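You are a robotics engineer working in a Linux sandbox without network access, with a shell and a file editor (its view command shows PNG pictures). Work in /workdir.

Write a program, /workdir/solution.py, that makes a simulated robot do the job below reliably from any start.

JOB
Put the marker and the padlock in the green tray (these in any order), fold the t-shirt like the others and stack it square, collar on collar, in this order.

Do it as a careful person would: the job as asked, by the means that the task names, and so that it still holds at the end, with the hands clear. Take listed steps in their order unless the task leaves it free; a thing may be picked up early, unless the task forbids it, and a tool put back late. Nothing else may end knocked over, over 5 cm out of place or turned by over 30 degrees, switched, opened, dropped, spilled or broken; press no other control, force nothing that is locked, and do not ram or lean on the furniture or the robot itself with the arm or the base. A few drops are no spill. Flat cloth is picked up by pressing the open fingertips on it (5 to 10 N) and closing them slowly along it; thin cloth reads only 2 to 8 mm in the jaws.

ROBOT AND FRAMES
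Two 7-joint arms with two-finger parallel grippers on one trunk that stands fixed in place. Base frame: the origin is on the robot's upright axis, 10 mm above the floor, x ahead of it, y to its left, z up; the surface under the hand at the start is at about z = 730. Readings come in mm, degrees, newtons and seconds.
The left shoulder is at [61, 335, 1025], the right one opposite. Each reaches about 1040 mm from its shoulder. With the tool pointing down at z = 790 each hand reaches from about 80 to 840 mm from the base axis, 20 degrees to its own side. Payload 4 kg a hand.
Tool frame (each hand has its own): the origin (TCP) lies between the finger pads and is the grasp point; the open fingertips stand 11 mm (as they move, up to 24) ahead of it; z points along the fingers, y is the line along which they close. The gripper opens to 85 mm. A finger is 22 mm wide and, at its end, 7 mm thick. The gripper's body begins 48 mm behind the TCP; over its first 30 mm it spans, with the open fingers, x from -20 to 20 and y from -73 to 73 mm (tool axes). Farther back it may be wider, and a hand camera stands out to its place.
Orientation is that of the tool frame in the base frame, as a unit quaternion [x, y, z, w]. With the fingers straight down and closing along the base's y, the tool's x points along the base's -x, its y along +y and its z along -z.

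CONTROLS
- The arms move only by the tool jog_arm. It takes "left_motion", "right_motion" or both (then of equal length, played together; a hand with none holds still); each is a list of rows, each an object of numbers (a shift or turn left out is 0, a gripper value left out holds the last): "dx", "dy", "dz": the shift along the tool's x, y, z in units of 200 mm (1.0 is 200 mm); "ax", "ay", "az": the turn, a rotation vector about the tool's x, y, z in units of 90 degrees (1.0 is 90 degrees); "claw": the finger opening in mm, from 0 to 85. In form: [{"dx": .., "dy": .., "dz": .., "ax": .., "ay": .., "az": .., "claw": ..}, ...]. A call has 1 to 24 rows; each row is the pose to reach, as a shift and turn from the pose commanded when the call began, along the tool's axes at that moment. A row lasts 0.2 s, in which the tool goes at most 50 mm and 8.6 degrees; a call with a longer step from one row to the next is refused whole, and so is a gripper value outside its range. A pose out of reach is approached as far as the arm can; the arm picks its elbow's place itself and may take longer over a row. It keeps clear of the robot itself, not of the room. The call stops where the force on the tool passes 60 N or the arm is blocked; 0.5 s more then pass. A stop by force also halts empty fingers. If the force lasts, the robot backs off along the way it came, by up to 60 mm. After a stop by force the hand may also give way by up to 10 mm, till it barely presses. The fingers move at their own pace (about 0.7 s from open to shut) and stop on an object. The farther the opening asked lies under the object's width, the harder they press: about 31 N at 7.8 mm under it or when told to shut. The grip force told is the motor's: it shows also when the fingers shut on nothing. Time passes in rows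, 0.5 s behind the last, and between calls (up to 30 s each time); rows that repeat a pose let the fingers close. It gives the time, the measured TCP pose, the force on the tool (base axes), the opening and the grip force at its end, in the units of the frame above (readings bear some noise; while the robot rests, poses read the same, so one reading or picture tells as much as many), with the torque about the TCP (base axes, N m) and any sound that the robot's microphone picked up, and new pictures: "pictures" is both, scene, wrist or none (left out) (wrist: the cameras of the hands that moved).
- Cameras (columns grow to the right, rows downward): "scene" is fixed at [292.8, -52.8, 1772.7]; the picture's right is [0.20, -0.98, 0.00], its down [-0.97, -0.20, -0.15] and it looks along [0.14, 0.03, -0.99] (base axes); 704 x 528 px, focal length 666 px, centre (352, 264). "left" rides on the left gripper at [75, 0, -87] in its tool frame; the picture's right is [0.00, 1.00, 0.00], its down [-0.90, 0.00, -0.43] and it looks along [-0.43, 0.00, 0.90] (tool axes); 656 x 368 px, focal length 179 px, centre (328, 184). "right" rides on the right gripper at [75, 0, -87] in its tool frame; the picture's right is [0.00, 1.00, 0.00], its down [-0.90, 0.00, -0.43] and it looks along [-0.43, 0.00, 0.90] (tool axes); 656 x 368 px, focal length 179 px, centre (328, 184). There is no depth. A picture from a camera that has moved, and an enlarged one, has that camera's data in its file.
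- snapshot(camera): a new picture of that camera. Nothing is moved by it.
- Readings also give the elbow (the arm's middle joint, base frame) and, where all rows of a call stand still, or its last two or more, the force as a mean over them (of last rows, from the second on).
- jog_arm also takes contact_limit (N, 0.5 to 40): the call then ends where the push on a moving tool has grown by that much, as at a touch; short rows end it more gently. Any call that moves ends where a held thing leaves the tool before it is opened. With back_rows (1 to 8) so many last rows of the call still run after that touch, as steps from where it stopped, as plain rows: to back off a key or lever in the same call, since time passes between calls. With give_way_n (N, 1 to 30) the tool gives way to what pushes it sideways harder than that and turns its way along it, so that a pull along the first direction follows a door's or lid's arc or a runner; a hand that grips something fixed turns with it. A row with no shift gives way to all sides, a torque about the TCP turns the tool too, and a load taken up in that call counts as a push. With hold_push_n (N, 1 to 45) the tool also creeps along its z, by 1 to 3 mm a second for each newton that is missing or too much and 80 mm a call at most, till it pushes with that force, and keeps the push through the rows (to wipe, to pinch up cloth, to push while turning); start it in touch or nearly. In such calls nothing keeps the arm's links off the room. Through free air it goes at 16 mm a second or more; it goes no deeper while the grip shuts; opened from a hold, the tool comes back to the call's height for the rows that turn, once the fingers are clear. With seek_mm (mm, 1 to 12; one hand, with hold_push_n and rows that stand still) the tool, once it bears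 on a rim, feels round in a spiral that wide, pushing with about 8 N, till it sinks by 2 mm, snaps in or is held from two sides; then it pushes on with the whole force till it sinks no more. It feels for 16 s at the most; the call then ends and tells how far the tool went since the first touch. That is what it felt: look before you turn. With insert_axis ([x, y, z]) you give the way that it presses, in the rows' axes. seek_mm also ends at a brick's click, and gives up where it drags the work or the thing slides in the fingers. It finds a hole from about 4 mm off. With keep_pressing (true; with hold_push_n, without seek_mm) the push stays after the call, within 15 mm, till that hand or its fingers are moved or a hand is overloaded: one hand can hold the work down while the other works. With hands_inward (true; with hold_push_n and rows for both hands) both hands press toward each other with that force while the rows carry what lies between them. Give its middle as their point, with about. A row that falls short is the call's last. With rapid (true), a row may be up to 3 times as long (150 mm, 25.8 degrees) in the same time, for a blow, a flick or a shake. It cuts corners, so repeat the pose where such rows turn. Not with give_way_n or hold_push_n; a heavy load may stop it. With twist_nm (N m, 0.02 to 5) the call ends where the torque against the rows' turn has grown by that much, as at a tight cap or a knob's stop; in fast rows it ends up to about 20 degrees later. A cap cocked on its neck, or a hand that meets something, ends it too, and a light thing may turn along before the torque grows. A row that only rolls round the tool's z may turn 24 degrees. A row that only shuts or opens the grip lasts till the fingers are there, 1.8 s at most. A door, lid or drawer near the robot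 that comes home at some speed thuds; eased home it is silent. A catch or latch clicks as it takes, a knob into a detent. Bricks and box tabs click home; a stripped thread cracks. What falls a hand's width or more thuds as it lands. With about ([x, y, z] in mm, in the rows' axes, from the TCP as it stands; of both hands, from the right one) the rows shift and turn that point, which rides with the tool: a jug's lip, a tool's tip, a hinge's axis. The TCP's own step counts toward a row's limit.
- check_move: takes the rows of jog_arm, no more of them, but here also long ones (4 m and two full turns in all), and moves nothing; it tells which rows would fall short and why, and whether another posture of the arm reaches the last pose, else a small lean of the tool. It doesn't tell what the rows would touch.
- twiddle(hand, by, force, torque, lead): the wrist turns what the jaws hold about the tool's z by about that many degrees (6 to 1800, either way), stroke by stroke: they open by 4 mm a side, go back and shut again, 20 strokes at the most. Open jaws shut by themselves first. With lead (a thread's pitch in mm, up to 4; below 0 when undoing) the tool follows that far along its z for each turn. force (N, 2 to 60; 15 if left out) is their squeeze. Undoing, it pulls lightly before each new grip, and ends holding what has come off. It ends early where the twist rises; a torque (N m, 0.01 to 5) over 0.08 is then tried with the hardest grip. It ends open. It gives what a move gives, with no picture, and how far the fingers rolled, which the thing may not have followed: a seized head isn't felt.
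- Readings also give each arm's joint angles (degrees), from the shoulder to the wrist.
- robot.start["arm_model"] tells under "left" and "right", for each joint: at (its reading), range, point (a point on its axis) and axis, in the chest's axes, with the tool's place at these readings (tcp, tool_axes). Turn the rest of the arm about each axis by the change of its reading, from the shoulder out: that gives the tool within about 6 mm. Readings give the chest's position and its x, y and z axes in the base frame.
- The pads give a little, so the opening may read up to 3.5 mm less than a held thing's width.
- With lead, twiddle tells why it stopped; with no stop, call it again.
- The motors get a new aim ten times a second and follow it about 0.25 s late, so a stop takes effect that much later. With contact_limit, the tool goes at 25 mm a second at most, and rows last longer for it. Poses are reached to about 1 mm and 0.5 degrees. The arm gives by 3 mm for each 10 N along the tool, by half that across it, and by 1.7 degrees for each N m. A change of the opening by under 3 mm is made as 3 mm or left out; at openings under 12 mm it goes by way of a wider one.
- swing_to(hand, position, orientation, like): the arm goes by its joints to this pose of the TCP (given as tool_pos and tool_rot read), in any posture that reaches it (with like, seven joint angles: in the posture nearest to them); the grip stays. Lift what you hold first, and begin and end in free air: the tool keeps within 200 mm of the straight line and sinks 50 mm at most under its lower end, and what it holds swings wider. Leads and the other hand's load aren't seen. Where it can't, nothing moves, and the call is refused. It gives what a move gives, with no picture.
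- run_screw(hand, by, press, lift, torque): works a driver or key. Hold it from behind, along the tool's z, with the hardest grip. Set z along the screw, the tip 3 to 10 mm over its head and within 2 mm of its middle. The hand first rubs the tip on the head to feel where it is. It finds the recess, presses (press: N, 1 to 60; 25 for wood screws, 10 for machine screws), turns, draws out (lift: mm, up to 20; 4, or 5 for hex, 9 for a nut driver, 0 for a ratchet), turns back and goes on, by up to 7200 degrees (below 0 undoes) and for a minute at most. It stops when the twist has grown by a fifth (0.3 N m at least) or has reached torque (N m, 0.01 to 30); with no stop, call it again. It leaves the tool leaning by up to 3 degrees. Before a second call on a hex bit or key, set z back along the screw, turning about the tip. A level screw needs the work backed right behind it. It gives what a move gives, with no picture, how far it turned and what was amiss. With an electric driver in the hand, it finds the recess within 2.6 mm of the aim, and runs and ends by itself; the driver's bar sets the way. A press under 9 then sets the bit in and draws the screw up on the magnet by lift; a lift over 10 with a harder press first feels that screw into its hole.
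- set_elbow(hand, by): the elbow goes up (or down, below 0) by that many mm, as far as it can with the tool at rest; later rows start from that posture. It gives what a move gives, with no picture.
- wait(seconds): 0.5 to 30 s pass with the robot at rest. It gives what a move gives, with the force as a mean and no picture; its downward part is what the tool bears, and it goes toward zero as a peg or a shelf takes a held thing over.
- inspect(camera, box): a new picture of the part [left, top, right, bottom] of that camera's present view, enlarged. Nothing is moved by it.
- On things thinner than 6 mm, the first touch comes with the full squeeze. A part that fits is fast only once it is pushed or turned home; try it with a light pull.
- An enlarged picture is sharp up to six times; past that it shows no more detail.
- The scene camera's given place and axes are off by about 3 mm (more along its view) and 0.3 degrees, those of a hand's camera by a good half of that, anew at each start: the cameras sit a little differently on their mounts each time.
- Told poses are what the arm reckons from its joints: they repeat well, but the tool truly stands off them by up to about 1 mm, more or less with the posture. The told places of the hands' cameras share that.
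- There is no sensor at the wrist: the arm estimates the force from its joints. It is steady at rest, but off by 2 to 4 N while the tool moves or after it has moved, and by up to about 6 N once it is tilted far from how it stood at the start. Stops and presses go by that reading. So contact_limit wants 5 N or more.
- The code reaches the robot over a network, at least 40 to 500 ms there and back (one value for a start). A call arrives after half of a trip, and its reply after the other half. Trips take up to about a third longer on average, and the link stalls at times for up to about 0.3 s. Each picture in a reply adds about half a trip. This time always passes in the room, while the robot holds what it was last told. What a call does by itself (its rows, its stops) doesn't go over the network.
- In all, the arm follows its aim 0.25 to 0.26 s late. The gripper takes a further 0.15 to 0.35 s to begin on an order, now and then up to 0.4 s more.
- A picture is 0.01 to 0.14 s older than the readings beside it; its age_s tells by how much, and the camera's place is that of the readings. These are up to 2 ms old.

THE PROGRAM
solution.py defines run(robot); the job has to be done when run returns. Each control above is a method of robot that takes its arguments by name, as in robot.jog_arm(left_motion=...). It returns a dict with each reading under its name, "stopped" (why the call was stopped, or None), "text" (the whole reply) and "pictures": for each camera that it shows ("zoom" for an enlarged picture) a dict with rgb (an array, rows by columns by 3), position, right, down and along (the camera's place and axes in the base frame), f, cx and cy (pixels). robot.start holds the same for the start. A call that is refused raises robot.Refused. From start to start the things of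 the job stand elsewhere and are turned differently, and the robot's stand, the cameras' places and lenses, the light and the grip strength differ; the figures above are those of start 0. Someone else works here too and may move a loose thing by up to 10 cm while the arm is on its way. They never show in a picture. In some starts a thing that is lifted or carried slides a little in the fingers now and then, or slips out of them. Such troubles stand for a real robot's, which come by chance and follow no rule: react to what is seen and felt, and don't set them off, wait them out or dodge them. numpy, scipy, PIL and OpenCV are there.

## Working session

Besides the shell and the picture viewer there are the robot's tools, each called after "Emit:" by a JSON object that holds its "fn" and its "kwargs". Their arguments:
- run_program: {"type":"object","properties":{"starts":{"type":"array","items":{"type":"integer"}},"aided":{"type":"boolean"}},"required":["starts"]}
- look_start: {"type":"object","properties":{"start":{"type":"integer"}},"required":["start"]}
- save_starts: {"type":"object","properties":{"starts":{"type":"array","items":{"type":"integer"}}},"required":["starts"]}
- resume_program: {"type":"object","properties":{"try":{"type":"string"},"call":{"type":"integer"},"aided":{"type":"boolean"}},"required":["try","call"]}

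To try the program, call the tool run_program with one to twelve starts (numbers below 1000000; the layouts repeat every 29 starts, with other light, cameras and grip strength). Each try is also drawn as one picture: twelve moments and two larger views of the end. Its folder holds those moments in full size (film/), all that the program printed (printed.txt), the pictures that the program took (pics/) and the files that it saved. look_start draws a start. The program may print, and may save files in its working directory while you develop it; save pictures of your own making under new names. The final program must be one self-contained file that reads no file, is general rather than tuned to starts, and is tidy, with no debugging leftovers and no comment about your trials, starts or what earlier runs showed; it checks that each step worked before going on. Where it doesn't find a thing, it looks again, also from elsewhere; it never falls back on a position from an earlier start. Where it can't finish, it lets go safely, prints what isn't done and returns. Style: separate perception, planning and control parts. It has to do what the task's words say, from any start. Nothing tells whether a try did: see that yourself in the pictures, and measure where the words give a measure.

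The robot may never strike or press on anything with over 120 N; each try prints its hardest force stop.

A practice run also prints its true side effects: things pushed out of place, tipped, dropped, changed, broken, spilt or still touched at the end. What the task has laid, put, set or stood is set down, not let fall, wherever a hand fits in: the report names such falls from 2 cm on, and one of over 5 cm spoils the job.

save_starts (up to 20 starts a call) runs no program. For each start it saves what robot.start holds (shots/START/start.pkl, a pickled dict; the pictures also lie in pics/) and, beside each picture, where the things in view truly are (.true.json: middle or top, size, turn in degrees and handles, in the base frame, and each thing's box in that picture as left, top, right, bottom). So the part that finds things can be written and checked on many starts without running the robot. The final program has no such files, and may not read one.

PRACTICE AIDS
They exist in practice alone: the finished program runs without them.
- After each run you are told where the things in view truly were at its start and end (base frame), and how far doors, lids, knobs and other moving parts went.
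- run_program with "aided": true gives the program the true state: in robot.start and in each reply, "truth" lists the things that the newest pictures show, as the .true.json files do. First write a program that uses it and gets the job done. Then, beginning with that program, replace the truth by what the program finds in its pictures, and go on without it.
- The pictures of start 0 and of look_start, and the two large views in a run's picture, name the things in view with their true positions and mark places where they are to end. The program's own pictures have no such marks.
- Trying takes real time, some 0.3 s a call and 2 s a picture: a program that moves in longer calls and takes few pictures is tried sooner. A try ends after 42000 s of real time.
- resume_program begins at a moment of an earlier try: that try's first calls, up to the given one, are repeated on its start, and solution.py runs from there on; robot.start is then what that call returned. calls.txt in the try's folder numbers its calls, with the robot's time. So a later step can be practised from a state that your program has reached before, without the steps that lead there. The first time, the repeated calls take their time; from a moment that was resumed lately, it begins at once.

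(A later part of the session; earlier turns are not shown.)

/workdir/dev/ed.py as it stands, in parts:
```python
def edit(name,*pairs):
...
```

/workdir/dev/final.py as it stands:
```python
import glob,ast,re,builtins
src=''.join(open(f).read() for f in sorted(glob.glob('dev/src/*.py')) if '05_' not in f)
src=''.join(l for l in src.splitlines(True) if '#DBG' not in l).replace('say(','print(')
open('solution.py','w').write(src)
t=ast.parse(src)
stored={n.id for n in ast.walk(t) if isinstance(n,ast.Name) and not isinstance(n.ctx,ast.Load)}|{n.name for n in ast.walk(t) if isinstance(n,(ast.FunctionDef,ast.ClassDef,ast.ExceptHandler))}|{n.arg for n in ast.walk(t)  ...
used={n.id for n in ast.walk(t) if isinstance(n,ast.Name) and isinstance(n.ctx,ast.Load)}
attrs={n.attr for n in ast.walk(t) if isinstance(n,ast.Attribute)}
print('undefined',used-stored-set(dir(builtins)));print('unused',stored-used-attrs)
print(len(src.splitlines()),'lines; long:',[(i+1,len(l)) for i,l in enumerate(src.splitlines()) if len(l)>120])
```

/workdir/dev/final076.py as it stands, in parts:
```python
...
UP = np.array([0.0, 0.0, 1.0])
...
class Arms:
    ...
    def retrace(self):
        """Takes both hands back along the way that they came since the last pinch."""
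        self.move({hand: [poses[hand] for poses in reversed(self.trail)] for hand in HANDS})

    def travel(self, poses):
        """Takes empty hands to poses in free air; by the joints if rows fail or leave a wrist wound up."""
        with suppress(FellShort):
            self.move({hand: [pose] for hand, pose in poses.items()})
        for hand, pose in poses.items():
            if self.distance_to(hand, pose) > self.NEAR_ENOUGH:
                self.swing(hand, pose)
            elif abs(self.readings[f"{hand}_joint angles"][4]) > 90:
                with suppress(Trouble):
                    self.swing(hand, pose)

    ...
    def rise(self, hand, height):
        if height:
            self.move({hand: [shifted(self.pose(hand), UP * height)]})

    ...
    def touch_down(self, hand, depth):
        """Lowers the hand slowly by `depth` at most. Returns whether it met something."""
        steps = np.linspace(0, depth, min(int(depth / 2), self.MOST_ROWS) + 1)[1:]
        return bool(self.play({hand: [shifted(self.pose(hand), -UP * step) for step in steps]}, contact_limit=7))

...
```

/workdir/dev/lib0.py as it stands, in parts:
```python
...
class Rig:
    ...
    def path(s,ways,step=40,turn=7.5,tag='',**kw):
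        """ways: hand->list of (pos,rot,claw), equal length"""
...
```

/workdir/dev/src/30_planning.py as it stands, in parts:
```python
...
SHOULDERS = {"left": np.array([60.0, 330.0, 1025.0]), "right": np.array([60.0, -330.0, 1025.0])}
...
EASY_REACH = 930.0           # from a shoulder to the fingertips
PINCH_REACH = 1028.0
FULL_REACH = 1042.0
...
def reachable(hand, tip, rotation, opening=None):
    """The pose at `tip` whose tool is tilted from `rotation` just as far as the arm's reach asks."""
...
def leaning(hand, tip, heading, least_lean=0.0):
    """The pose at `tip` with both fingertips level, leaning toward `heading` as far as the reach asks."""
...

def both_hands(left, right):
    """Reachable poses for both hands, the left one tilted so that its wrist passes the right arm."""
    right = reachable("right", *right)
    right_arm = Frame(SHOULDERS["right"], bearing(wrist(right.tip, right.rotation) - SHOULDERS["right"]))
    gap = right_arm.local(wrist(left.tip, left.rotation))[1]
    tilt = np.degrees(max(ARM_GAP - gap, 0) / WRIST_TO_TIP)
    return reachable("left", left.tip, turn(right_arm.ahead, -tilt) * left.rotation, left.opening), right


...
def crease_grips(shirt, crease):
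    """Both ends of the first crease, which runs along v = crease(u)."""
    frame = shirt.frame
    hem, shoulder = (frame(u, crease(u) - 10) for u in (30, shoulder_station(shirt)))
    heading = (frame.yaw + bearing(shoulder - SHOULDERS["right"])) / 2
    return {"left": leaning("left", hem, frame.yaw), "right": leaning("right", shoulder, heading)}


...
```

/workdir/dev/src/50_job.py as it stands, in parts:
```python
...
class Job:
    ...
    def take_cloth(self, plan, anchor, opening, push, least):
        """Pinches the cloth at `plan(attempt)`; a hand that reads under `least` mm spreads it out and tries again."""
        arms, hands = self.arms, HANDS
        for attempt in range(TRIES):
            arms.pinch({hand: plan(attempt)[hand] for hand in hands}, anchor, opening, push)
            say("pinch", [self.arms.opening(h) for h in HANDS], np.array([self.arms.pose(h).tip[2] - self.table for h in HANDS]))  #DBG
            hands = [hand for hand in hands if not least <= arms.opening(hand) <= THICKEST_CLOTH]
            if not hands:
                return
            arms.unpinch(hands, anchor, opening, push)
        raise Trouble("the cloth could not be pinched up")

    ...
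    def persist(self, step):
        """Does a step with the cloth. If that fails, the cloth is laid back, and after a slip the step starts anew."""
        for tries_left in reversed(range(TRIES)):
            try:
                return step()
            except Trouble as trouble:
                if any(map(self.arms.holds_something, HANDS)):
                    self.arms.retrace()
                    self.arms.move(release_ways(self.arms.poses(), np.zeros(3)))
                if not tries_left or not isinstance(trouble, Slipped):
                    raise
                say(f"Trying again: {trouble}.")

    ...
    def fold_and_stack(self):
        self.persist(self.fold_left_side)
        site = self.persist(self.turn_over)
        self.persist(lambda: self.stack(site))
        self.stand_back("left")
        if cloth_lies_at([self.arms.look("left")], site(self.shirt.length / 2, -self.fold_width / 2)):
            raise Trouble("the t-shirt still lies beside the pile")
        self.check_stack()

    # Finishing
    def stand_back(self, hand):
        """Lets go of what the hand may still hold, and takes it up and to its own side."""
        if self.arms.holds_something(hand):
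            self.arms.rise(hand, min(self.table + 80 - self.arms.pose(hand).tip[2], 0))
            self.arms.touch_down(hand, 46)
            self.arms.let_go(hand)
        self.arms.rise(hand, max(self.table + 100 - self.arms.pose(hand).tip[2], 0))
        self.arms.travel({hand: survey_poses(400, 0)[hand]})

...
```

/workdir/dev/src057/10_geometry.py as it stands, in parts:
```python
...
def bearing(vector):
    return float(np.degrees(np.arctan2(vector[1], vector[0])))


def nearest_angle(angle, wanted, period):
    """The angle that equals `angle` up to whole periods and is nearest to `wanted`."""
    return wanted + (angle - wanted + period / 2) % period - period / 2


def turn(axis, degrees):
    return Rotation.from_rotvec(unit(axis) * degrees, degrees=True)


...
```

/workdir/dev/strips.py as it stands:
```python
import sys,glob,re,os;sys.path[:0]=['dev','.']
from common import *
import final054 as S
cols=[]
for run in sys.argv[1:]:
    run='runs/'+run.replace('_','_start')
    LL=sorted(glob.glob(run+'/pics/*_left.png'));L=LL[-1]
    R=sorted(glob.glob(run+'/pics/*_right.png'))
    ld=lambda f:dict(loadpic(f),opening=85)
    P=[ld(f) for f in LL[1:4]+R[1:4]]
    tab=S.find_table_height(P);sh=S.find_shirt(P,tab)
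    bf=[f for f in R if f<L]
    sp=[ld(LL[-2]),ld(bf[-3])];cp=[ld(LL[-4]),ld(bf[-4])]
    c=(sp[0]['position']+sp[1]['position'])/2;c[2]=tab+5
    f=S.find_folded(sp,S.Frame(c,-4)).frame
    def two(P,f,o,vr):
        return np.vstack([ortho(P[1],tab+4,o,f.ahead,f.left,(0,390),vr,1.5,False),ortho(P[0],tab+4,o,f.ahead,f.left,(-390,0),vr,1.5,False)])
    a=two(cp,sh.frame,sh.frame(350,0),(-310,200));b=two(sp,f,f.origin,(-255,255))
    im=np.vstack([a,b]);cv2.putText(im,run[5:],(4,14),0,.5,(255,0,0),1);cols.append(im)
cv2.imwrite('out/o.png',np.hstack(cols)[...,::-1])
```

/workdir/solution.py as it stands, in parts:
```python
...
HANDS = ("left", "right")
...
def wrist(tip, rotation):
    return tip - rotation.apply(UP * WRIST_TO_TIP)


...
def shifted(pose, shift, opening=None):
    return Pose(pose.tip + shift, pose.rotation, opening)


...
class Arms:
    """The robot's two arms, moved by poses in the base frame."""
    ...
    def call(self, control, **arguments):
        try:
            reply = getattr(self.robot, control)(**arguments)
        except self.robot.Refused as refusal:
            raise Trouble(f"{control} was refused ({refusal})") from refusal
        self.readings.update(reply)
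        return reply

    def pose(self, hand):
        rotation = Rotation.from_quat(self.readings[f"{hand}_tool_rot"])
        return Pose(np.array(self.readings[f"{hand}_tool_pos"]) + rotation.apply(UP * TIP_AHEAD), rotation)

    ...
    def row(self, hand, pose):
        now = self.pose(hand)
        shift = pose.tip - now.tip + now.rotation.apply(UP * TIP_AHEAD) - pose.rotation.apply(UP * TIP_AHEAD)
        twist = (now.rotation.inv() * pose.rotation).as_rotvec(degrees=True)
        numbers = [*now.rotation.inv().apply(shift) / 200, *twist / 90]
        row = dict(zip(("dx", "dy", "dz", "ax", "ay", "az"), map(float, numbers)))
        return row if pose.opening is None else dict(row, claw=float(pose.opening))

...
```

```bash
cd /workdir && python dev/fin4.py 078_start548 078_start664 | tail -4; cp out/o.png out/o1.png; python dev/strips.py 078_548 078_664; python - <<'E'
import cv2,numpy as np
a=cv2.imread('out/o1.png');b=cv2.imread('out/o.png')[520:];b=cv2.resize(b,None,fx=420/520,fy=420/520)
c=cv2.imread('runs/078_start693/film.png')[400:];t=np.hstack([a,b]);t=cv2.resize(t,(1280,410))
cv2.imwrite('out/o.png',np.vstack([t,c]))
E
tail -22 runs/078_start693/calls.txt | tr '\n' ';'; echo; sed -n 50,75p runs/078_start548/calls.txt | tr '\n' ';'; cat dev/src/05_debug.py; cat dev/build.py; grep -v '#DBG' dev/src/40_control.py | sed -n 150,200p
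```

```text
548 strip w 263 collar  -4 pyaw  5 | over L  1 R  4 far  9 | collar   3 span 150
664 strip w 262 collar  -5 pyaw  6 | over L 15 R  4 far 16 | collar   8 span 153
54 112.5 s jog_arm;55 115.5 s jog_arm;56 115.6 s snapshot;57 115.8 s snapshot;58 122.5 s jog_arm;59 125.0 s jog_arm;60 128.9 s jog_arm;61 129.7 s jog_arm;62 135.3 s jog_arm;63 135.5 s snapshot;64 139.3 s jog_arm;65 140.2 s jog_arm;66 141.8 s jog_arm;67 142.6 s jog_arm;68 143.5 s jog_arm;69 144.4 s jog_arm;70 148.6 s jog_arm;71 149.4 s jog_arm;72 150.3 s jog_arm;73 151.1 s jog_arm;74 151.9 s jog_arm;75 152.8 s jog_arm;
50 112.0 s jog_arm;51 113.8 s jog_arm;52 117.4 s jog_arm;53 120.1 s jog_arm;54 123.9 s jog_arm;55 126.8 s jog_arm;56 127.1 s snapshot;57 127.6 s snapshot;58 135.2 s jog_arm;59 137.0 s jog_arm;60 141.0 s jog_arm;61 142.8 s jog_arm;62 147.0 s jog_arm;63 147.3 s snapshot;64 152.4 s jog_arm;65 156.2 s jog_arm;66 160.7 s jog_arm;67 161.0 s snapshot;68 161.4 s snapshot;69 167.8 s jog_arm;70 173.5 s jog_arm;71 175.2 s jog_arm;72 176.6 s jog_arm;73 177.8 s jog_arm;74 181.0 s jog_arm;75 181.5 s snapshot;import time, pickle, sys
np.set_printoptions(precision=0, suppress=True, linewidth=200)
T0 = time.time(); LOG = open("log.txt", "w"); NC = [0]
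def log(*a):
    print(*a, file=LOG, flush=True)
def say(*a):
    print(*a); log(*a)
def trace(s, control, arguments, reply):
    NC[0] += 1; r = s.readings
    f = sys._getframe(2); names = []
    while f and f.f_code.co_name != "run": names.append(f.f_code.co_name); f = f.f_back
    n = len(arguments.get("left_motion", arguments.get("right_motion", [])))
    log(NC[0], "<".join(x for x in names if x != "play")[:40], n or "", "t=%.1f" % r["time"], "wall %.0f" % (time.time() - T0), reply.get("stopped") or "",
        *([] if control == "snapshot" else [f"{h[0]}{s.pose(h).tip} F{np.array(r[h+'_contact_force'])} w{s.opening(h)} q{np.array(r[h+'_joint angles'])}" for h in HANDS if h + "_motion" in arguments or arguments.get("hand") == h]))
    for l in reply["text"].split("\n"):
        if l and not l.startswith(("time", "left", "right", "chest", "truth", "picture")): log("    !", l[:200])
def truths(s, word):
    return [t for t in s.readings.get("truth") or [] if word in t["name"]]


def report(job, frame):
    for t in job.arms.readings.get("truth") or []:
        if t["name"] == "blue t-shirt": log("   TRUE", *frame.local(t["own_corners"]), "neck", frame.local(t["neck"]), "top", t["top_z"] - frame.origin[2], {k: v for k, v in t.items() if k not in ("name", "centre", "corners", "own_corners", "neck", "top_z", "box")})
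CLOTH = True
RESUME = None
HOOK = None
def checkpoint(job, *extra):
    def enc(x):
        if isinstance(x, Frame): return f"Frame({x.origin.round(1).tolist()},{x.yaw:.2f})"
        if isinstance(x, np.ndarray): return f"np.array({x.round(1).tolist()})"
        if hasattr(x, "_fields"): return type(x).__name__ + "(" + ",".join(map(enc, x)) + ")"
        return repr(float(x))
    with open("states.txt", "a") as f:
        print(NC[0], sys._getframe(1).f_code.co_name, "dict(" + ",".join(f"{k}={enc(v)}" for k, v in job.__dict__.items() if k not in ("arms", "extra", "felt_heights")) + ",extra=[" + ",".join(map(enc, extra)) + "])", file=f)
def debug_steps(job, steps):
    if RESUME: job.__dict__.update(eval(RESUME))
    if HOOK: return [("hook", lambda: globals()[HOOK](job))]
    return steps if CLOTH else steps[:2]
def final_views(job, name="final"):
    f = job.pile.frame
    P = job.view(right=viewpoint("right", f(0, 0), 330, f.yaw))
    if name != "returned":
        with suppress(Trouble):
            job.arms.move({"right": [reachable("right", f(0, 290, 200), tool(f.yaw - 90, 30))]})
            P += job.view(right=reachable("right", f(0, 260, 20), tool(f.yaw - 90, 65)))
    pickle.dump(([dict(p, rgb=np.asarray(p["rgb"])) for p in P], f.origin, f.yaw), open(name + ".pkl", "wb"))



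SPOIL = {}; SPOIL_OFFSET = {}
def spoil(thing, place):
    return Frame(place(SPOIL.pop(thing.name, 0), 0), place.yaw)
def spoil_offset(thing, offset):
    return offset + SPOIL_OFFSET.pop(thing.name, 0)

import sys,glob;sys.path[:0]=['dev']
from common import load
src=''.join(open(f).read() for f in sorted(glob.glob('dev/src/*.py')))
src+=open('dev/hooks.py').read()
var=eval(sys.argv[1]) if len(sys.argv)>1 else {}
if var:
    tab={}
    for ks,v in var.items():
        for k in ks:tab.setdefault(tuple(map(float,load(k)[0]['pictures']['scene']['position'])),{}).update(v)
    src+=f'''
_run=run
def run(robot):
    V={tab!r}
    v=next((V[k] for k in V if np.linalg.norm(np.subtract(k,robot.start["pictures"]["scene"]["position"]))<.3),{{}});say(v);globals().update(v)
    _run(robot)
'''
open('solution.py','w').write(src)
                raise Trouble(f"a pinch was stopped ({stopped})")
            gaps = gaps[np.argmin(np.abs(gaps - np.mean([self.opening(hand) for hand in hands]))):]
        self.play({hand: [shifted(self.pose(hand), UP * 14)] for hand in hands})

    def pinch(self, grips, anchor, opening, push):
        """Gathers cloth between the fingertips and lifts it a little."""
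        self.move({hand: [above(pose, height, opening) for height in (80, 7)] for hand, pose in grips.items()})
        self.trail = []
        self.stroke(grips, anchor, np.linspace(opening, 0, min(int(opening / 6), 14)), push)
        self.trail = [self.poses()]

    def unpinch(self, hands, anchor, opening, push):
        """Spreads the gathered cloth out again."""
        self.stroke(hands, anchor, np.linspace(0, opening, 9), push)
```

View /workdir/out/o.png

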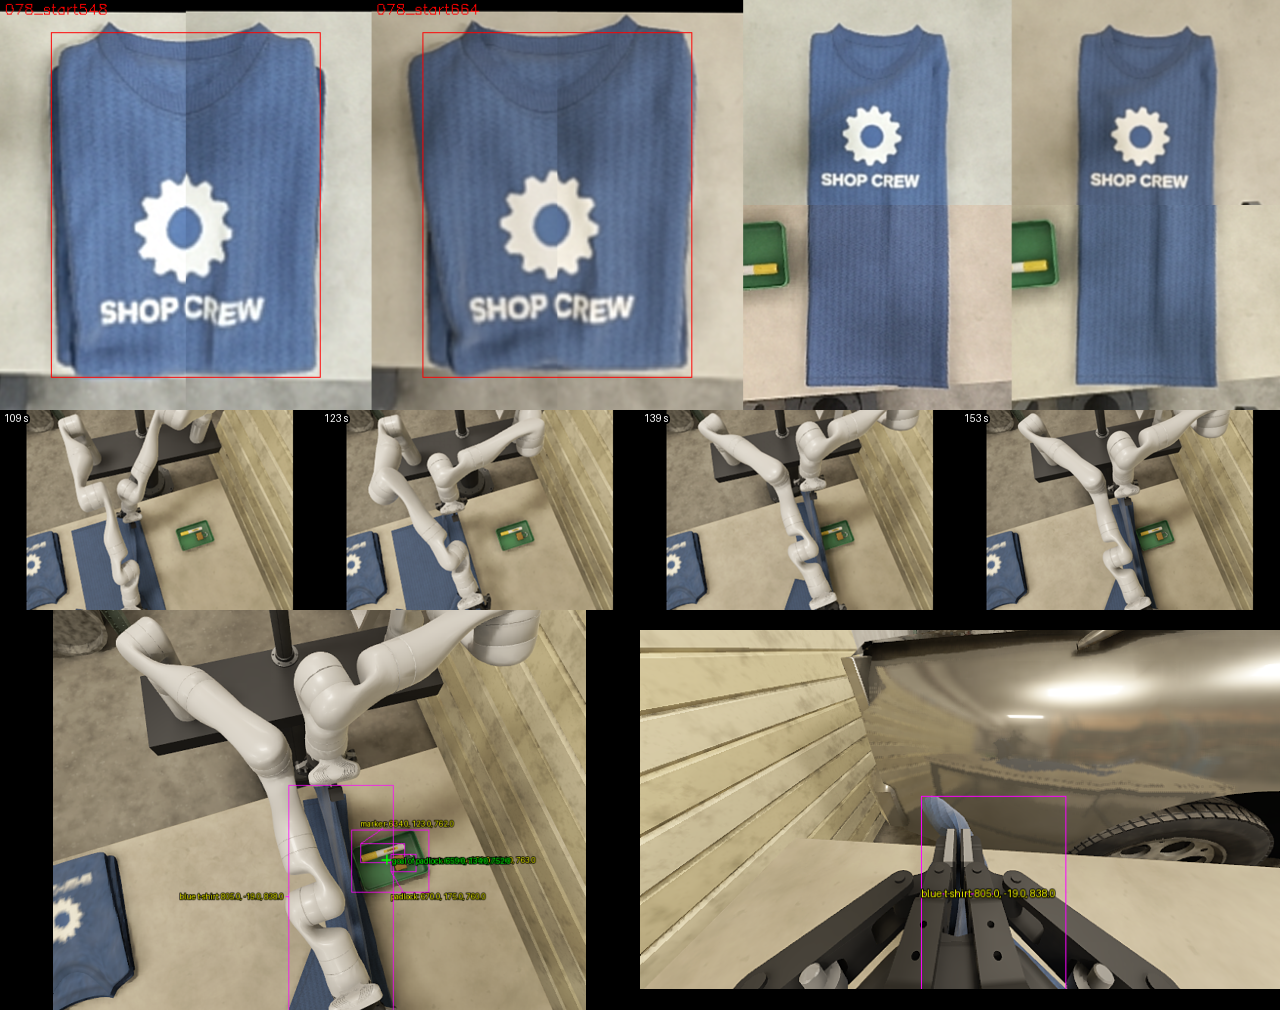

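```bash
cd /workdir && cat >> solution.py <<'E'


def run(robot):
    np.set_printoptions(precision=0, suppress=True, linewidth=200)
    a=Arms(robot);print([l for l in robot.start["text"].split("\n") if not l.startswith(("left_t","right_t","chest","left_f","right_f"))])
    for h in HANDS:
        p=a.pose(h);print(h,p.tip,wrist(p.tip,p.rotation))
    for hs in (["left"],["right"],HANDS):
        for d in ([0,-20,-20],[0,20,20]):
            print(hs,d,robot.check_move(**{h+"_motion":[a.row(h,shifted(a.pose(h),np.array(d)))] for h in hs})["text"][:250])
E
```

```text
(no output)
```

Emit:
{"fn": "resume_program", "kwargs": {"try": "078_start693", "call": 68}}

```text
start 693: the program ran to its end; ended at 144 s after 6 calls; force stops 0; side effects: wj tee is still touched; picture: runs/079_start693/film.png
truly, at the start (base frame, mm): marker middle [496.0, 68.0, 758.0], turned -16.0 degrees; finds top [659.0, 134.0, 752.0], turned -86.0 degrees; padlock middle [438.0, 209.0, 756.0], turned 79.0 degrees; blue t-shirt middle [820.0, -246.0, 751.0], its own corners (two of the hem, then the upper outer ends) [[471.0, -519.0, 750.0], [437.0, -23.0, 750.0], [978.0, 127.0, 750.0], [1027.0, -595.0, 750.0]], the middle of its top edge [1133.0, -225.0, 750.0], 100% lying open; green tray middle [659.0, 134.0, 763.0], turned -86.0 degrees
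truly, at the end (base frame, mm): marker middle [634.0, 123.0, 762.0], turned -87.0 degrees; finds top [659.0, 134.0, 752.0], turned -86.0 degrees; padlock middle [670.0, 175.0, 760.0], turned 3.0 degrees; blue t-shirt middle [793.0, -9.0, 842.0], its own corners (two of the hem, then the upper outer ends) [[429.0, -57.0, 750.0], [430.0, 0.0, 917.0], [970.0, -39.0, 779.0], [975.0, -191.0, 750.0]], the middle of its top edge [1091.0, 0.0, 854.0], 31% lying open; green tray middle [659.0, 134.0, 763.0], turned -86.0 degrees
['time: 143.5', 'left_contact_force: [0.1, -0.1, -1.5]', 'left_gripper_width: 3.5', 'left_joint angles: [1.4, 52.0, -85.0, 75.9, 52.0, 95.1, -73.2]', 'left_elbow: [388.0, 332.7, 1288.9]', 'left hand out of reach, approached as far as the arm can: row 1 (row 1: the arm would meet the other arm; short by 27.0 mm and 0.0 degrees)', 'right_contact_force: [0.9, 0.6, -1.7]', 'right_gripper_width: 3.2', 'right_joint angles: [36.6, 80.4, 79.0, 33.3, 92.0, -22.2, -174.6]', 'right_elbow: [400.0, -90.2, 1088.9]', 'right hand out of reach, approached as far as the arm can: row 1 (row 1: joint 7 at its end (1 is at the shoulder); short by 12.0 mm and 3.0 degrees)', "left joints allow a turn about the tool's z of: [60.0, -130.0]", "right joints allow a turn about the tool's z of: [0.0, -240.0]"]
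left [453.  29. 987.] [ 453.   27. 1320.]
right [1024.  -18.  982.] [ 713.  -67. 1093.]
['left'] [0, -20, -20] left hand would fall short: row 1 (row 1: the arm would meet the other arm; short by 28.0 mm and 0.0 degrees; no clear posture reaches the last pose from here; it does with the tool turned by [-23.0, -20.0, 0.0] degrees about the base axes)
['left'] [0, 20, 20] every row is in reach
['right'] [0, -20, -20] every row is in reach
['right'] [0, 20, 20] right hand would fall short: row 1 (row 1: joint 7 at its end (1 is at the shoulder); short by 28.0 mm and 0.0 degrees; another posture of the arm reaches the last pose)
('left', 'right') [0, -20, -20] left hand would fall short: row 1 (row 1: the arm would meet the other arm; short by 28.0 mm and 0.0 degrees; no clear posture reaches the last pose from here; it does with the tool turned by [-23.0, -20.0, 0.0] degrees about the base axes)
('left', 'right') [0, 20, 20] right hand would fall short: row 1 (row 1: joint 7 at its end (1 is at the shoulder); short by 25.0 mm and 0.0 degrees; another posture of the arm reaches the last pose)
```

```bash
cd /workdir && python dev/final.py >/dev/null && cat >> solution.py <<'E'


def run(robot):
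    np.set_printoptions(precision=0, suppress=True, linewidth=200)
    a=Arms(robot)
    for h in HANDS[::-1]:
        try: r=a.call("set_elbow",hand=h,by=100);print(h,r[h+"_elbow"],r[h+"_joint angles"],a.pose(h).tip,r["stopped"],r["time"])
        except Trouble as t: print(t)
    for d in ([0,-20,-20],[0,-100,-80]):
        print(d,robot.check_move(**{h+"_motion":[a.row(h,shifted(a.pose(h),np.array(d)))] for h in HANDS})["text"][:250])
E
```

```text
(no output)
```

Emit:
{"fn": "resume_program", "kwargs": {"try": "078_start693", "call": 68}}

```text
start 693: the program ran to its end; ended at 147 s after 4 calls; force stops 0; side effects: wj tee is still touched; picture: runs/080_start693/film.png
truly, at the start (base frame, mm): marker middle [496.0, 68.0, 758.0], turned -16.0 degrees; finds top [659.0, 134.0, 752.0], turned -86.0 degrees; padlock middle [438.0, 209.0, 756.0], turned 79.0 degrees; blue t-shirt middle [820.0, -246.0, 751.0], its own corners (two of the hem, then the upper outer ends) [[471.0, -519.0, 750.0], [437.0, -23.0, 750.0], [978.0, 127.0, 750.0], [1027.0, -595.0, 750.0]], the middle of its top edge [1133.0, -225.0, 750.0], 100% lying open; green tray middle [659.0, 134.0, 763.0], turned -86.0 degrees
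truly, at the end (base frame, mm): marker middle [634.0, 123.0, 762.0], turned -87.0 degrees; finds top [659.0, 134.0, 752.0], turned -86.0 degrees; padlock middle [670.0, 175.0, 760.0], turned 3.0 degrees; blue t-shirt middle [793.0, -9.0, 842.0], its own corners (two of the hem, then the upper outer ends) [[429.0, -57.0, 750.0], [430.0, 0.0, 917.0], [971.0, -40.0, 779.0], [975.0, -191.0, 750.0]], the middle of its top edge [1091.0, 0.0, 854.0], 31% lying open; green tray middle [659.0, 134.0, 763.0], turned -86.0 degrees
right [400.0, -90.2, 1088.9] [36.6, 80.4, 79.0, 33.3, 92.0, -22.2, -174.6] [1024.  -18.  982.] None 144.4
left [281.1, 283.1, 1380.2] [13.7, 33.0, -41.6, 76.5, 21.7, 78.7, -50.9] [453.  29. 986.] None 146.8
[0, -20, -20] left hand would fall short: row 1 (row 1: the arm would meet the other arm; short by 28.0 mm and 0.0 degrees; no clear posture reaches the last pose from here; it does with the tool turned by [-23.0, -20.0, 0.0] degrees about the base axes)
right han
[0, -100, -80] left hand would fall short: row 1 (row 1: the arm would meet the other arm; short by 128.0 mm and 0.0 degrees; no clear posture reaches the last pose from here)
```

```bash
cd /workdir && python - <<'E'
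import sys;sys.path.insert(0,'dev')
from ed import edit
edit('30_planning.py',
('''def both_hands(left, right):
    """Reachable poses for both hands, the left one tilted so that its wrist passes the right arm."""
    right = reachable("right", *right)
''','''def in_line(hand, pose):
    """Turns a nearly stretched hand into its arm's direction, since its wrist would flip over if bent sideways."""
    ray = pose.tip - SHOULDERS[hand]
    sideways = nearest_angle(bearing(ray) - bearing(pose.rotation.apply(UP)), 0, 360)
    share = np.interp(np.linalg.norm(ray), [PINCH_REACH - 30, PINCH_REACH - 5], [0, 1])
    return pose._replace(rotation=turn(UP, share * sideways) * pose.rotation)


def both_hands(left, right):
    """Reachable poses for both hands, the left one tilted so that its wrist passes the right arm."""
    right = reachable("right", *in_line("right", right))
'''),
('PINCH_REACH = 1028.0','PINCH_REACH = 1018.0'),
('"right": leaning("right", shoulder, heading)}','"right": in_line("right", leaning("right", shoulder, heading))}'))
edit('50_job.py',
('''                    self.arms.retrace()
''','''                    with suppress(FellShort):
                        self.arms.retrace()
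'''),
('''            self.arms.rise(hand, min(self.table + 80 - self.arms.pose(hand).tip[2], 0))
            self.arms.touch_down(hand, 46)
''','''            with suppress(Trouble):
                self.arms.rise(hand, min(self.table + 80 - self.arms.pose(hand).tip[2], 0))
                self.arms.touch_down(hand, 46)
'''),
('''        self.stand_back("left")
        self.stand_back("right")
        if self.pile_shift:''','''        try:
            self.stand_back("left")
        finally:
            self.stand_back("right")
        if self.pile_shift:'''))
E
grep -n -A4 'def nearest_angle' dev/src/10_geometry.py; python dev/final.py; python dev/build.py
```

```text
13:def nearest_angle(angle, wanted, period):
14-    """The angle that equals `angle` up to whole periods and is nearest to `wanted`."""
15-    return wanted + (angle - wanted + period / 2) % period - period / 2
16-
17-
undefined set()
unused {None, 'run', '__call__', '__init__', '_'}
1220 lines; long: []
```

Emit:
{"fn": "run_program", "kwargs": {"starts": [693,722,983]}}

```text
start 693: the program ran to its end; ended at 149 s after 71 calls; force stops 0; side effects: wj tee is still touched; picture: runs/081_start693/film.png
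truly, at the start (base frame, mm): marker middle [496.0, 68.0, 758.0], turned -16.0 degrees; finds top [659.0, 134.0, 752.0], turned -86.0 degrees; padlock middle [438.0, 209.0, 756.0], turned 79.0 degrees; blue t-shirt middle [820.0, -246.0, 751.0], its own corners (two of the hem, then the upper outer ends) [[471.0, -519.0, 750.0], [437.0, -23.0, 750.0], [978.0, 127.0, 750.0], [1027.0, -595.0, 750.0]], the middle of its top edge [1133.0, -225.0, 750.0], 100% lying open; green tray middle [659.0, 134.0, 763.0], turned -86.0 degrees
truly, at the end (base frame, mm): marker middle [699.0, 126.0, 762.0], turned -89.0 degrees; finds top [658.0, 134.0, 752.0], turned -86.0 degrees; padlock middle [638.0, 174.0, 760.0], turned 4.0 degrees; blue t-shirt middle [798.0, 41.0, 874.0], its own corners (two of the hem, then the upper outer ends) [[427.0, -45.0, 750.0], [434.0, 81.0, 947.0], [972.0, 34.0, 825.0], [970.0, -186.0, 750.0]], the middle of its top edge [1105.0, 73.0, 904.0], 36% lying open; green tray middle [658.0, 134.0, 763.0], turned -86.0 degrees
Trying again: the jaws read 0.0 mm, which is not the padlock.
marker offset 3.0
padlock offset -2.0
pinch [4.5, 3.2] [10. 19.]
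want 134 crease 131 135
pinch [3.2, 3.2] [12. 21.]
CRASH TypeError('must be real number, not Polynomial')

start 722: the program ran to its end; ended at 128 s after 62 calls; force stops 0; side effects: wj tee is still touched; picture: runs/081_start722/film.png
truly, at the start (base frame, mm): marker middle [496.0, 68.0, 758.0], turned -16.0 degrees; finds top [659.0, 134.0, 752.0], turned -86.0 degrees; padlock middle [438.0, 209.0, 756.0], turned 79.0 degrees; blue t-shirt middle [820.0, -246.0, 751.0], its own corners (two of the hem, then the upper outer ends) [[471.0, -519.0, 750.0], [437.0, -23.0, 750.0], [978.0, 127.0, 750.0], [1027.0, -595.0, 750.0]], the middle of its top edge [1133.0, -225.0, 750.0], 100% lying open; green tray middle [659.0, 134.0, 763.0], turned -86.0 degrees
truly, at the end (base frame, mm): marker middle [639.0, 123.0, 762.0], turned -86.0 degrees; finds top [660.0, 134.0, 752.0], turned -86.0 degrees; padlock middle [674.0, 177.0, 760.0], turned 4.0 degrees; blue t-shirt middle [796.0, 41.0, 874.0], its own corners (two of the hem, then the upper outer ends) [[424.0, -43.0, 750.0], [436.0, 71.0, 951.0], [973.0, 20.0, 836.0], [969.0, -187.0, 750.0]], the middle of its top edge [1088.0, 99.0, 890.0], 37% lying open; green tray middle [660.0, 134.0, 763.0], turned -86.0 degrees
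padlock offset -3.0
marker offset 4.0
pinch [3.7, 3.7] [12. 23.]
want 135 crease 133 133
pinch [3.7, 3.0] [12. 21.]
CRASH TypeError('must be real number, not Polynomial')

start 983: the program ran to its end; ended at 158 s after 72 calls; force stops 0; side effects: none; picture: runs/081_start983/film.png
truly, at the start (base frame, mm): marker middle [496.0, 68.0, 758.0], turned -16.0 degrees; finds top [659.0, 134.0, 752.0], turned -86.0 degrees; padlock middle [438.0, 209.0, 756.0], turned 79.0 degrees; blue t-shirt middle [820.0, -246.0, 750.0], its own corners (two of the hem, then the upper outer ends) [[471.0, -519.0, 750.0], [437.0, -23.0, 750.0], [978.0, 127.0, 750.0], [1027.0, -595.0, 749.0]], the middle of its top edge [1133.0, -225.0, 750.0], 100% lying open; green tray middle [659.0, 134.0, 763.0], turned -86.0 degrees
truly, at the end (base frame, mm): marker middle [633.0, 123.0, 762.0], turned -86.0 degrees; finds top [659.0, 134.0, 752.0], turned -86.0 degrees; padlock middle [671.0, 174.0, 760.0], turned 4.0 degrees; blue t-shirt middle [820.0, -247.0, 750.0], its own corners (two of the hem, then the upper outer ends) [[471.0, -519.0, 750.0], [440.0, -31.0, 750.0], [978.0, 127.0, 749.0], [1027.0, -595.0, 749.0]], the middle of its top edge [1133.0, -225.0, 750.0], 100% lying open
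padlock offset -5.0
marker offset 4.0
pinch [3.9, 0.0] [11. 26.]
pinch [3.9, 0.0] [12. 24.]
pinch [3.9, 0.0] [12. 26.]
pinch [3.9, 0.0] [12. 29.]
Not done: folding and stacking the t-shirt (the cloth could not be pinched up).
```

```bash
cd /workdir && grep -n 'DBG' dev/src/50_job.py | grep -n 'fold' | cut -c1-200; python - <<'E'
import re
for s,a in(('983',46),('722',46),('693',55)):
    print(s)
    for l in open(f'/workdir/runs/081_start{s}/log.txt'):
        m=re.match(r'(\d+) ',l)
        if m:n=int(m[1])
        if m and a<=n<a+(8 if s=='983' else 20) and ' r[' in l:print(l[:28],l[l.index(' r['):].strip())
        elif l.startswith('    !') and a<=n<a+20:print(l[:150].rstrip())
E
```

```text
17:257:        say("flap edge %.1f" % fold); report(self, site)  #DBG
983
46 move<travel<view<view_len r[ 806. -176. 1094.] F[-0.  0.  1.] w85.3 q[ 10.  48. -20.  27.  23.  80. -18.]
    ! taken
    ! taken
49 move<pinch<take_cloth<fol r[946. 106. 766.] F[-1. -5. -1.] w40.3 q[ 13.  89. -43.  31.  40.   6.   7.]
50 stroke<pinch<take_cloth<f r[962.  96. 761.] F[-1. -4.  1.] w0.0 q[ 13.  94. -54.  23.  41.  12.  18.]
51 stroke<pinch<take_cloth<f r[962.  95. 775.] F[-0. -4. -1.] w0.0 q[ 12.  92. -52.  25.  41.  12.  16.]
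52 stroke<unpinch<take_cloth r[962. 118. 767.] F[ 1. -5. -0.] w40.0 q[ 17.  95. -56.  17.  40.  15.  20.]
53 stroke<unpinch<take_cloth r[962. 118. 782.] F[ 0. -4. -1.] w40.0 q[ 16.  93. -54.  19.  40.  15.  17.]
722
46 move<travel<view<view_len r[ 808. -178. 1089.] F[-0.  1.  0.] w85.1 q[ 10.  49. -19.  26.  22.  80. -18.]
    ! taken
    ! taken
49 move<pinch<take_cloth<fol r[950. 108. 763.] F[1. 1. 1.] w40.0 q[ 13.  91. -43.  31.  43.   4.   5.]
50 stroke<pinch<take_cloth<f r[978. 104. 761.] F[-2. -1.  8.] w4.1 q[ 17.  99. -70.  10.  42.  16.  33.]
51 stroke<pinch<take_cloth<f r[977. 103. 771.] F[ 0. -0. -0.] w3.7 q[ 16.  97. -66.  13.  43.  16.  29.]
52 move<fold_left_side<persi r[989. -79. 936.] F[-1.  1. -0.] w3.7 q[ 11.  68. -20.  32.  30.  30. -15.]
53 move<lay_down<fold_left_s r[1000. -262.  774.] F[-0.  0. -1.] w3.7 q[  9.  78.   0.  33.  32.  26. -42.]
54 move<lay_down<fold_left_s r[1002. -313.  863.] F[ 1. -1. -1.] w25.5 q[  3.  71.  -9.  34.  33.  32. -32.]
55 move<travel<view<view_len r[ 810. -176. 1089.] F[0. 0. 0.] w84.7 q[ 10.  48. -19.  28.  22.  78. -18.]
    ! taken
    ! taken
58 move<pinch<take_cloth<tur r[1016. -110.  763.] F[1. 0. 0.] w40.3 q[ 10.  83. -12.  33.  41.   8. -30.]
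59 stroke<pinch<take_cloth<t r[1033. -124.  761.] F[-3.  2.  6.] w4.8 q[  8.  87. -22.  25.  41.  12. -20.]
60 stroke<pinch<take_cloth<t r[1032. -125.  770.] F[-2.  0.  0.] w3.0 q[  7.  86. -23.  26.  41.  13. -19.]
61 move<turn_over<persist<fo r[1011.   70. 1033.] F[-1.  1.  1.] w3.0 q[ 20.  72. -12.  28.  41.   6. -30.]
    ! taken
693
55 move<travel<view<view_len r[ 820. -178. 1086.] F[-1. -1. -0.] w85.2 q[  9.  50. -19.  26.  22.  78. -17.]
    ! taken
    ! taken
58 move<pinch<take_cloth<fol r[947. 103. 766.] F[ 1. -2. -1.] w40.0 q[ 13.  88. -40.  32.  39.   6.   6.]
59 stroke<pinch<take_cloth<f r[977. 100. 761.] F[-1. -4.  2.] w3.2 q[ 18.  98. -64.   9.  36.  18.  32.]
60 stroke<pinch<take_cloth<f r[974. 103. 767.] F[ 0. -2. -2.] w3.2 q[ 17.  96. -61.  11.  37.  18.  28.]
61 move<fold_left_side<persi r[986. -77. 939.] F[ 1. -1. -1.] w2.8 q[ 12.  68. -18.  29.  27.  33. -14.]
62 move<lay_down<fold_left_s r[ 998. -258.  772.] F[-1. -1. -2.] w2.8 q[  9.  78.   1.  32.  29.  27. -39.]
63 move<lay_down<fold_left_s r[1001. -309.  859.] F[ 1. -1.  0.] w26.0 q[  4.  71.  -5.  33.  26.  32. -29.]
64 move<travel<view<view_len r[ 821. -173. 1090.] F[-2. -1. -0.] w85.2 q[ 10.  49. -17.  26.  20.  77. -18.]
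    ! taken
    ! taken
67 move<pinch<take_cloth<tur r[1018. -106.  770.] F[ 1. -1. -1.] w40.5 q[ 10.  83. -13.  33.  40.   8. -28.]
68 stroke<pinch<take_cloth<t r[1042. -119.  761.] F[-3.  1.  5.] w3.2 q[  8.  91. -28.  16.  38.  17. -10.]
69 stroke<pinch<take_cloth<t r[1042. -119.  769.] F[-1. -0. -1.] w3.2 q[  8.  90. -27.  17.  38.  17. -10.]
70 move<turn_over<persist<fo r[1021.   70. 1031.] F[-2. -0. -3.] w3.2 q[ 24.  73.   7.  28.  32.  -3. -39.]
    ! taken
```

```bash
cd /workdir && ls runs/081_start983/film; python - <<'E'
import cv2,glob,numpy as np
F=sorted(glob.glob('runs/081_start983/film/*.png'))
cv2.imwrite('out/o.png',np.hstack([cv2.imread(f) for f in F[8:10]]))
E
```

```text
00_0s.png
01_17s.png
02_28s.png
03_43s.png
04_54s.png
05_67s.png
06_85s.png
07_103s.png
08_114s.png
09_128s.png
10_145s.png
11_158s.png
```

View /workdir/out/o.png

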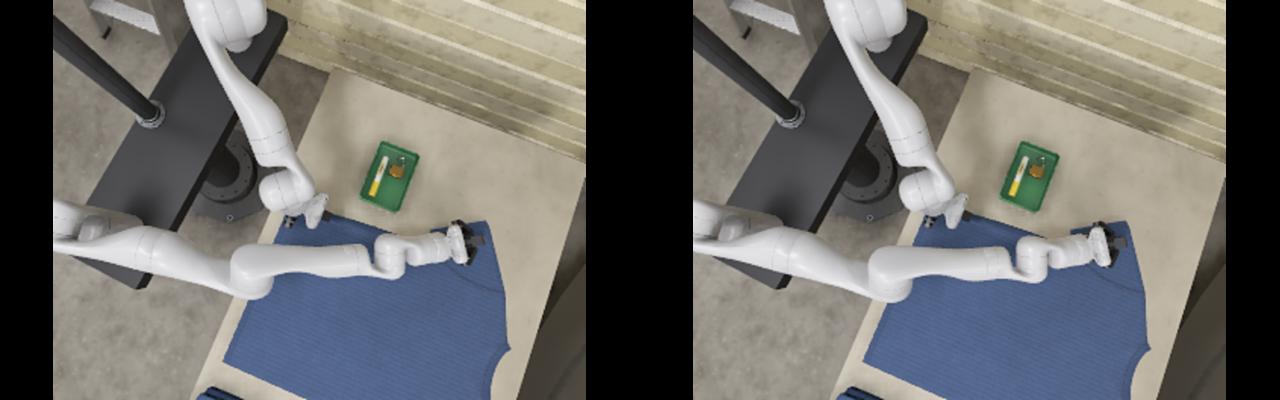

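```bash
cd /workdir && python - <<'E'
import sys;sys.path.insert(0,'dev')
from ed import edit
edit('50_job.py',
('say("flap edge %.1f" % fold)','say("flap edge %.1f" % fold(125))'),
('for hand in hands}, anchor, opening, push)','for hand in hands}, anchor, opening, push + 3 * attempt)'),
('a hand that reads under `least` mm spreads it out and tries again.','a hand that reads under `least` mm spreads it out and tries harder.'))
E
python dev/final.py
```

```text
undefined set()
unused {None, '__init__', 'run', '__call__', '_'}
1220 lines; long: []
```

Emit:
{"fn": "run_program", "kwargs": {"starts": [693,722,983,548]}}

```text
start 693: the program ran to its end; ended at 249 s after 100 calls; force stops 0; side effects: none; picture: runs/082_start693/film.png
truly, at the start (base frame, mm): marker middle [496.0, 68.0, 758.0], turned -16.0 degrees; finds top [659.0, 134.0, 752.0], turned -86.0 degrees; padlock middle [438.0, 209.0, 756.0], turned 79.0 degrees; blue t-shirt middle [820.0, -246.0, 751.0], its own corners (two of the hem, then the upper outer ends) [[471.0, -519.0, 750.0], [437.0, -23.0, 750.0], [978.0, 127.0, 750.0], [1027.0, -595.0, 750.0]], the middle of its top edge [1133.0, -225.0, 750.0], 100% lying open; green tray middle [659.0, 134.0, 763.0], turned -86.0 degrees
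truly, at the end (base frame, mm): marker middle [634.0, 124.0, 762.0], turned -87.0 degrees; finds top [659.0, 134.0, 752.0], turned -86.0 degrees; padlock middle [671.0, 176.0, 760.0], turned 4.0 degrees; blue t-shirt middle [613.0, -721.0, 803.0], its own corners (two of the hem, then the upper outer ends) [[758.0, -673.0, 802.0], [752.0, -757.0, 804.0], [701.0, -710.0, 809.0], [702.0, -764.0, 801.0]], the middle of its top edge [789.0, -712.0, 789.0], 25% lying open

start 722: the program ran to its end; ended at 234 s after 101 calls; force stops 0; side effects: wj finds was pushed out of place; wj pile was pushed out of place; picture: runs/082_start722/film.png
truly, at the start (base frame, mm): marker middle [496.0, 68.0, 758.0], turned -16.0 degrees; finds top [659.0, 134.0, 752.0], turned -86.0 degrees; padlock middle [438.0, 209.0, 756.0], turned 79.0 degrees; blue t-shirt middle [820.0, -246.0, 751.0], its own corners (two of the hem, then the upper outer ends) [[471.0, -519.0, 750.0], [437.0, -23.0, 750.0], [978.0, 127.0, 750.0], [1027.0, -595.0, 750.0]], the middle of its top edge [1133.0, -225.0, 750.0], 100% lying open; green tray middle [659.0, 134.0, 763.0], turned -86.0 degrees
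truly, at the end (base frame, mm): marker middle [630.0, -180.0, 762.0], turned -76.0 degrees; finds top [646.0, -169.0, 752.0], turned -75.0 degrees; padlock middle [651.0, -125.0, 760.0], turned 15.0 degrees; blue t-shirt middle [627.0, -351.0, 786.0], its own corners (two of the hem, then the upper outer ends) [[771.0, -317.0, 769.0], [780.0, -370.0, 790.0], [713.0, -316.0, 786.0], [724.0, -356.0, 805.0]], the middle of its top edge [787.0, -345.0, 765.0], 22% lying open; folded blue t-shirt middle [619.0, -482.0, 778.0], turned -85.0 degrees; folded blue t-shirt middle [637.0, -488.0, 757.0], turned -87.0 degrees
Not done: leaving the pile square in its place, with the hands clear (the pile lies 272 mm from its place).

start 983: the program ran to its end; ended at 241 s after 102 calls; force stops 0; side effects: none; picture: runs/082_start983/film.png
truly, at the start (base frame, mm): marker middle [496.0, 68.0, 758.0], turned -16.0 degrees; finds top [659.0, 134.0, 752.0], turned -86.0 degrees; padlock middle [438.0, 209.0, 756.0], turned 79.0 degrees; blue t-shirt middle [820.0, -246.0, 750.0], its own corners (two of the hem, then the upper outer ends) [[471.0, -519.0, 750.0], [437.0, -23.0, 750.0], [978.0, 127.0, 750.0], [1027.0, -595.0, 749.0]], the middle of its top edge [1133.0, -225.0, 750.0], 100% lying open; green tray middle [659.0, 134.0, 763.0], turned -86.0 degrees
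truly, at the end (base frame, mm): marker middle [623.0, 122.0, 762.0], turned -86.0 degrees; finds top [659.0, 134.0, 752.0], turned -86.0 degrees; padlock middle [672.0, 174.0, 760.0], turned 4.0 degrees; blue t-shirt middle [646.0, -732.0, 800.0], its own corners (two of the hem, then the upper outer ends) [[801.0, -688.0, 792.0], [797.0, -782.0, 796.0], [740.0, -704.0, 805.0], [728.0, -762.0, 792.0]], the middle of its top edge [819.0, -707.0, 789.0], 27% lying open
Not done: folding and stacking the t-shirt (the stack is 31 mm larger than the pile was).
Not done: leaving the pile square in its place, with the hands clear (the stack is 31 mm larger than the pile was).

start 548: the program ran to its end; ended at 301 s after 119 calls; force stops 0; side effects: none; picture: runs/082_start548/film.png
truly, at the start (base frame, mm): marker middle [496.0, 68.0, 758.0], turned -16.0 degrees; finds top [659.0, 134.0, 752.0], turned -86.0 degrees; padlock middle [438.0, 209.0, 756.0], turned 79.0 degrees; blue t-shirt middle [820.0, -246.0, 751.0], its own corners (two of the hem, then the upper outer ends) [[471.0, -519.0, 750.0], [437.0, -23.0, 750.0], [978.0, 127.0, 750.0], [1027.0, -595.0, 750.0]], the middle of its top edge [1133.0, -225.0, 750.0], 100% lying open; green tray middle [659.0, 134.0, 763.0], turned -86.0 degrees
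truly, at the end (base frame, mm): marker middle [684.0, 124.0, 762.0], turned -86.0 degrees; finds top [659.0, 134.0, 752.0], turned -86.0 degrees; padlock middle [641.0, 175.0, 760.0], turned -177.0 degrees; blue t-shirt middle [642.0, -720.0, 801.0], its own corners (two of the hem, then the upper outer ends) [[788.0, -666.0, 790.0], [810.0, -783.0, 793.0], [703.0, -662.0, 813.0], [738.0, -753.0, 808.0]], the middle of its top edge [817.0, -727.0, 789.0], 27% lying open
Trying again: what was held slipped out of the fingers.
Trying again: the jaws read 0.0 mm, which is not the padlock.
```

```bash
cd /workdir && python dev/fin4.py 082_start548 082_start693 082_start983| tail -4; cp out/o.png out/o1.png; python dev/strips.py 082_548 082_693 082_983 082_722; python - <<'E'
import cv2,numpy as np,glob
a=cv2.imread('out/o1.png');b=cv2.imread('out/o.png')[520:]
L=sorted(glob.glob('runs/082_start722/pics/*_left.png'));print(L[-5:])
c=np.hstack([cv2.imread(L[-3]),cv2.imread(sorted(glob.glob('runs/082_start693/pics/*_left.png'))[-3])])
f=lambda x:cv2.resize(x,(1140,int(x.shape[0]*1140/x.shape[1])))
cv2.imwrite('out/o.png',np.vstack([f(a),f(b),f(c)]))
E
```

```text
548 strip w 263 collar -11 pyaw  4 | over L  7 R  8 far 11 | collar -15 span 151
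693 strip w 264 collar -10 pyaw  1 | over L  8 R  5 far 12 | collar   4 span 153
983 strip w 264 collar  13 pyaw  6 | over L  2 R 30 far 13 | collar   2 span 152
['runs/082_start722/pics/060_left.png', 'runs/082_start722/pics/071_left.png', 'runs/082_start722/pics/079_left.png', 'runs/082_start722/pics/086_left.png', 'runs/082_start722/pics/109_left.png']
```

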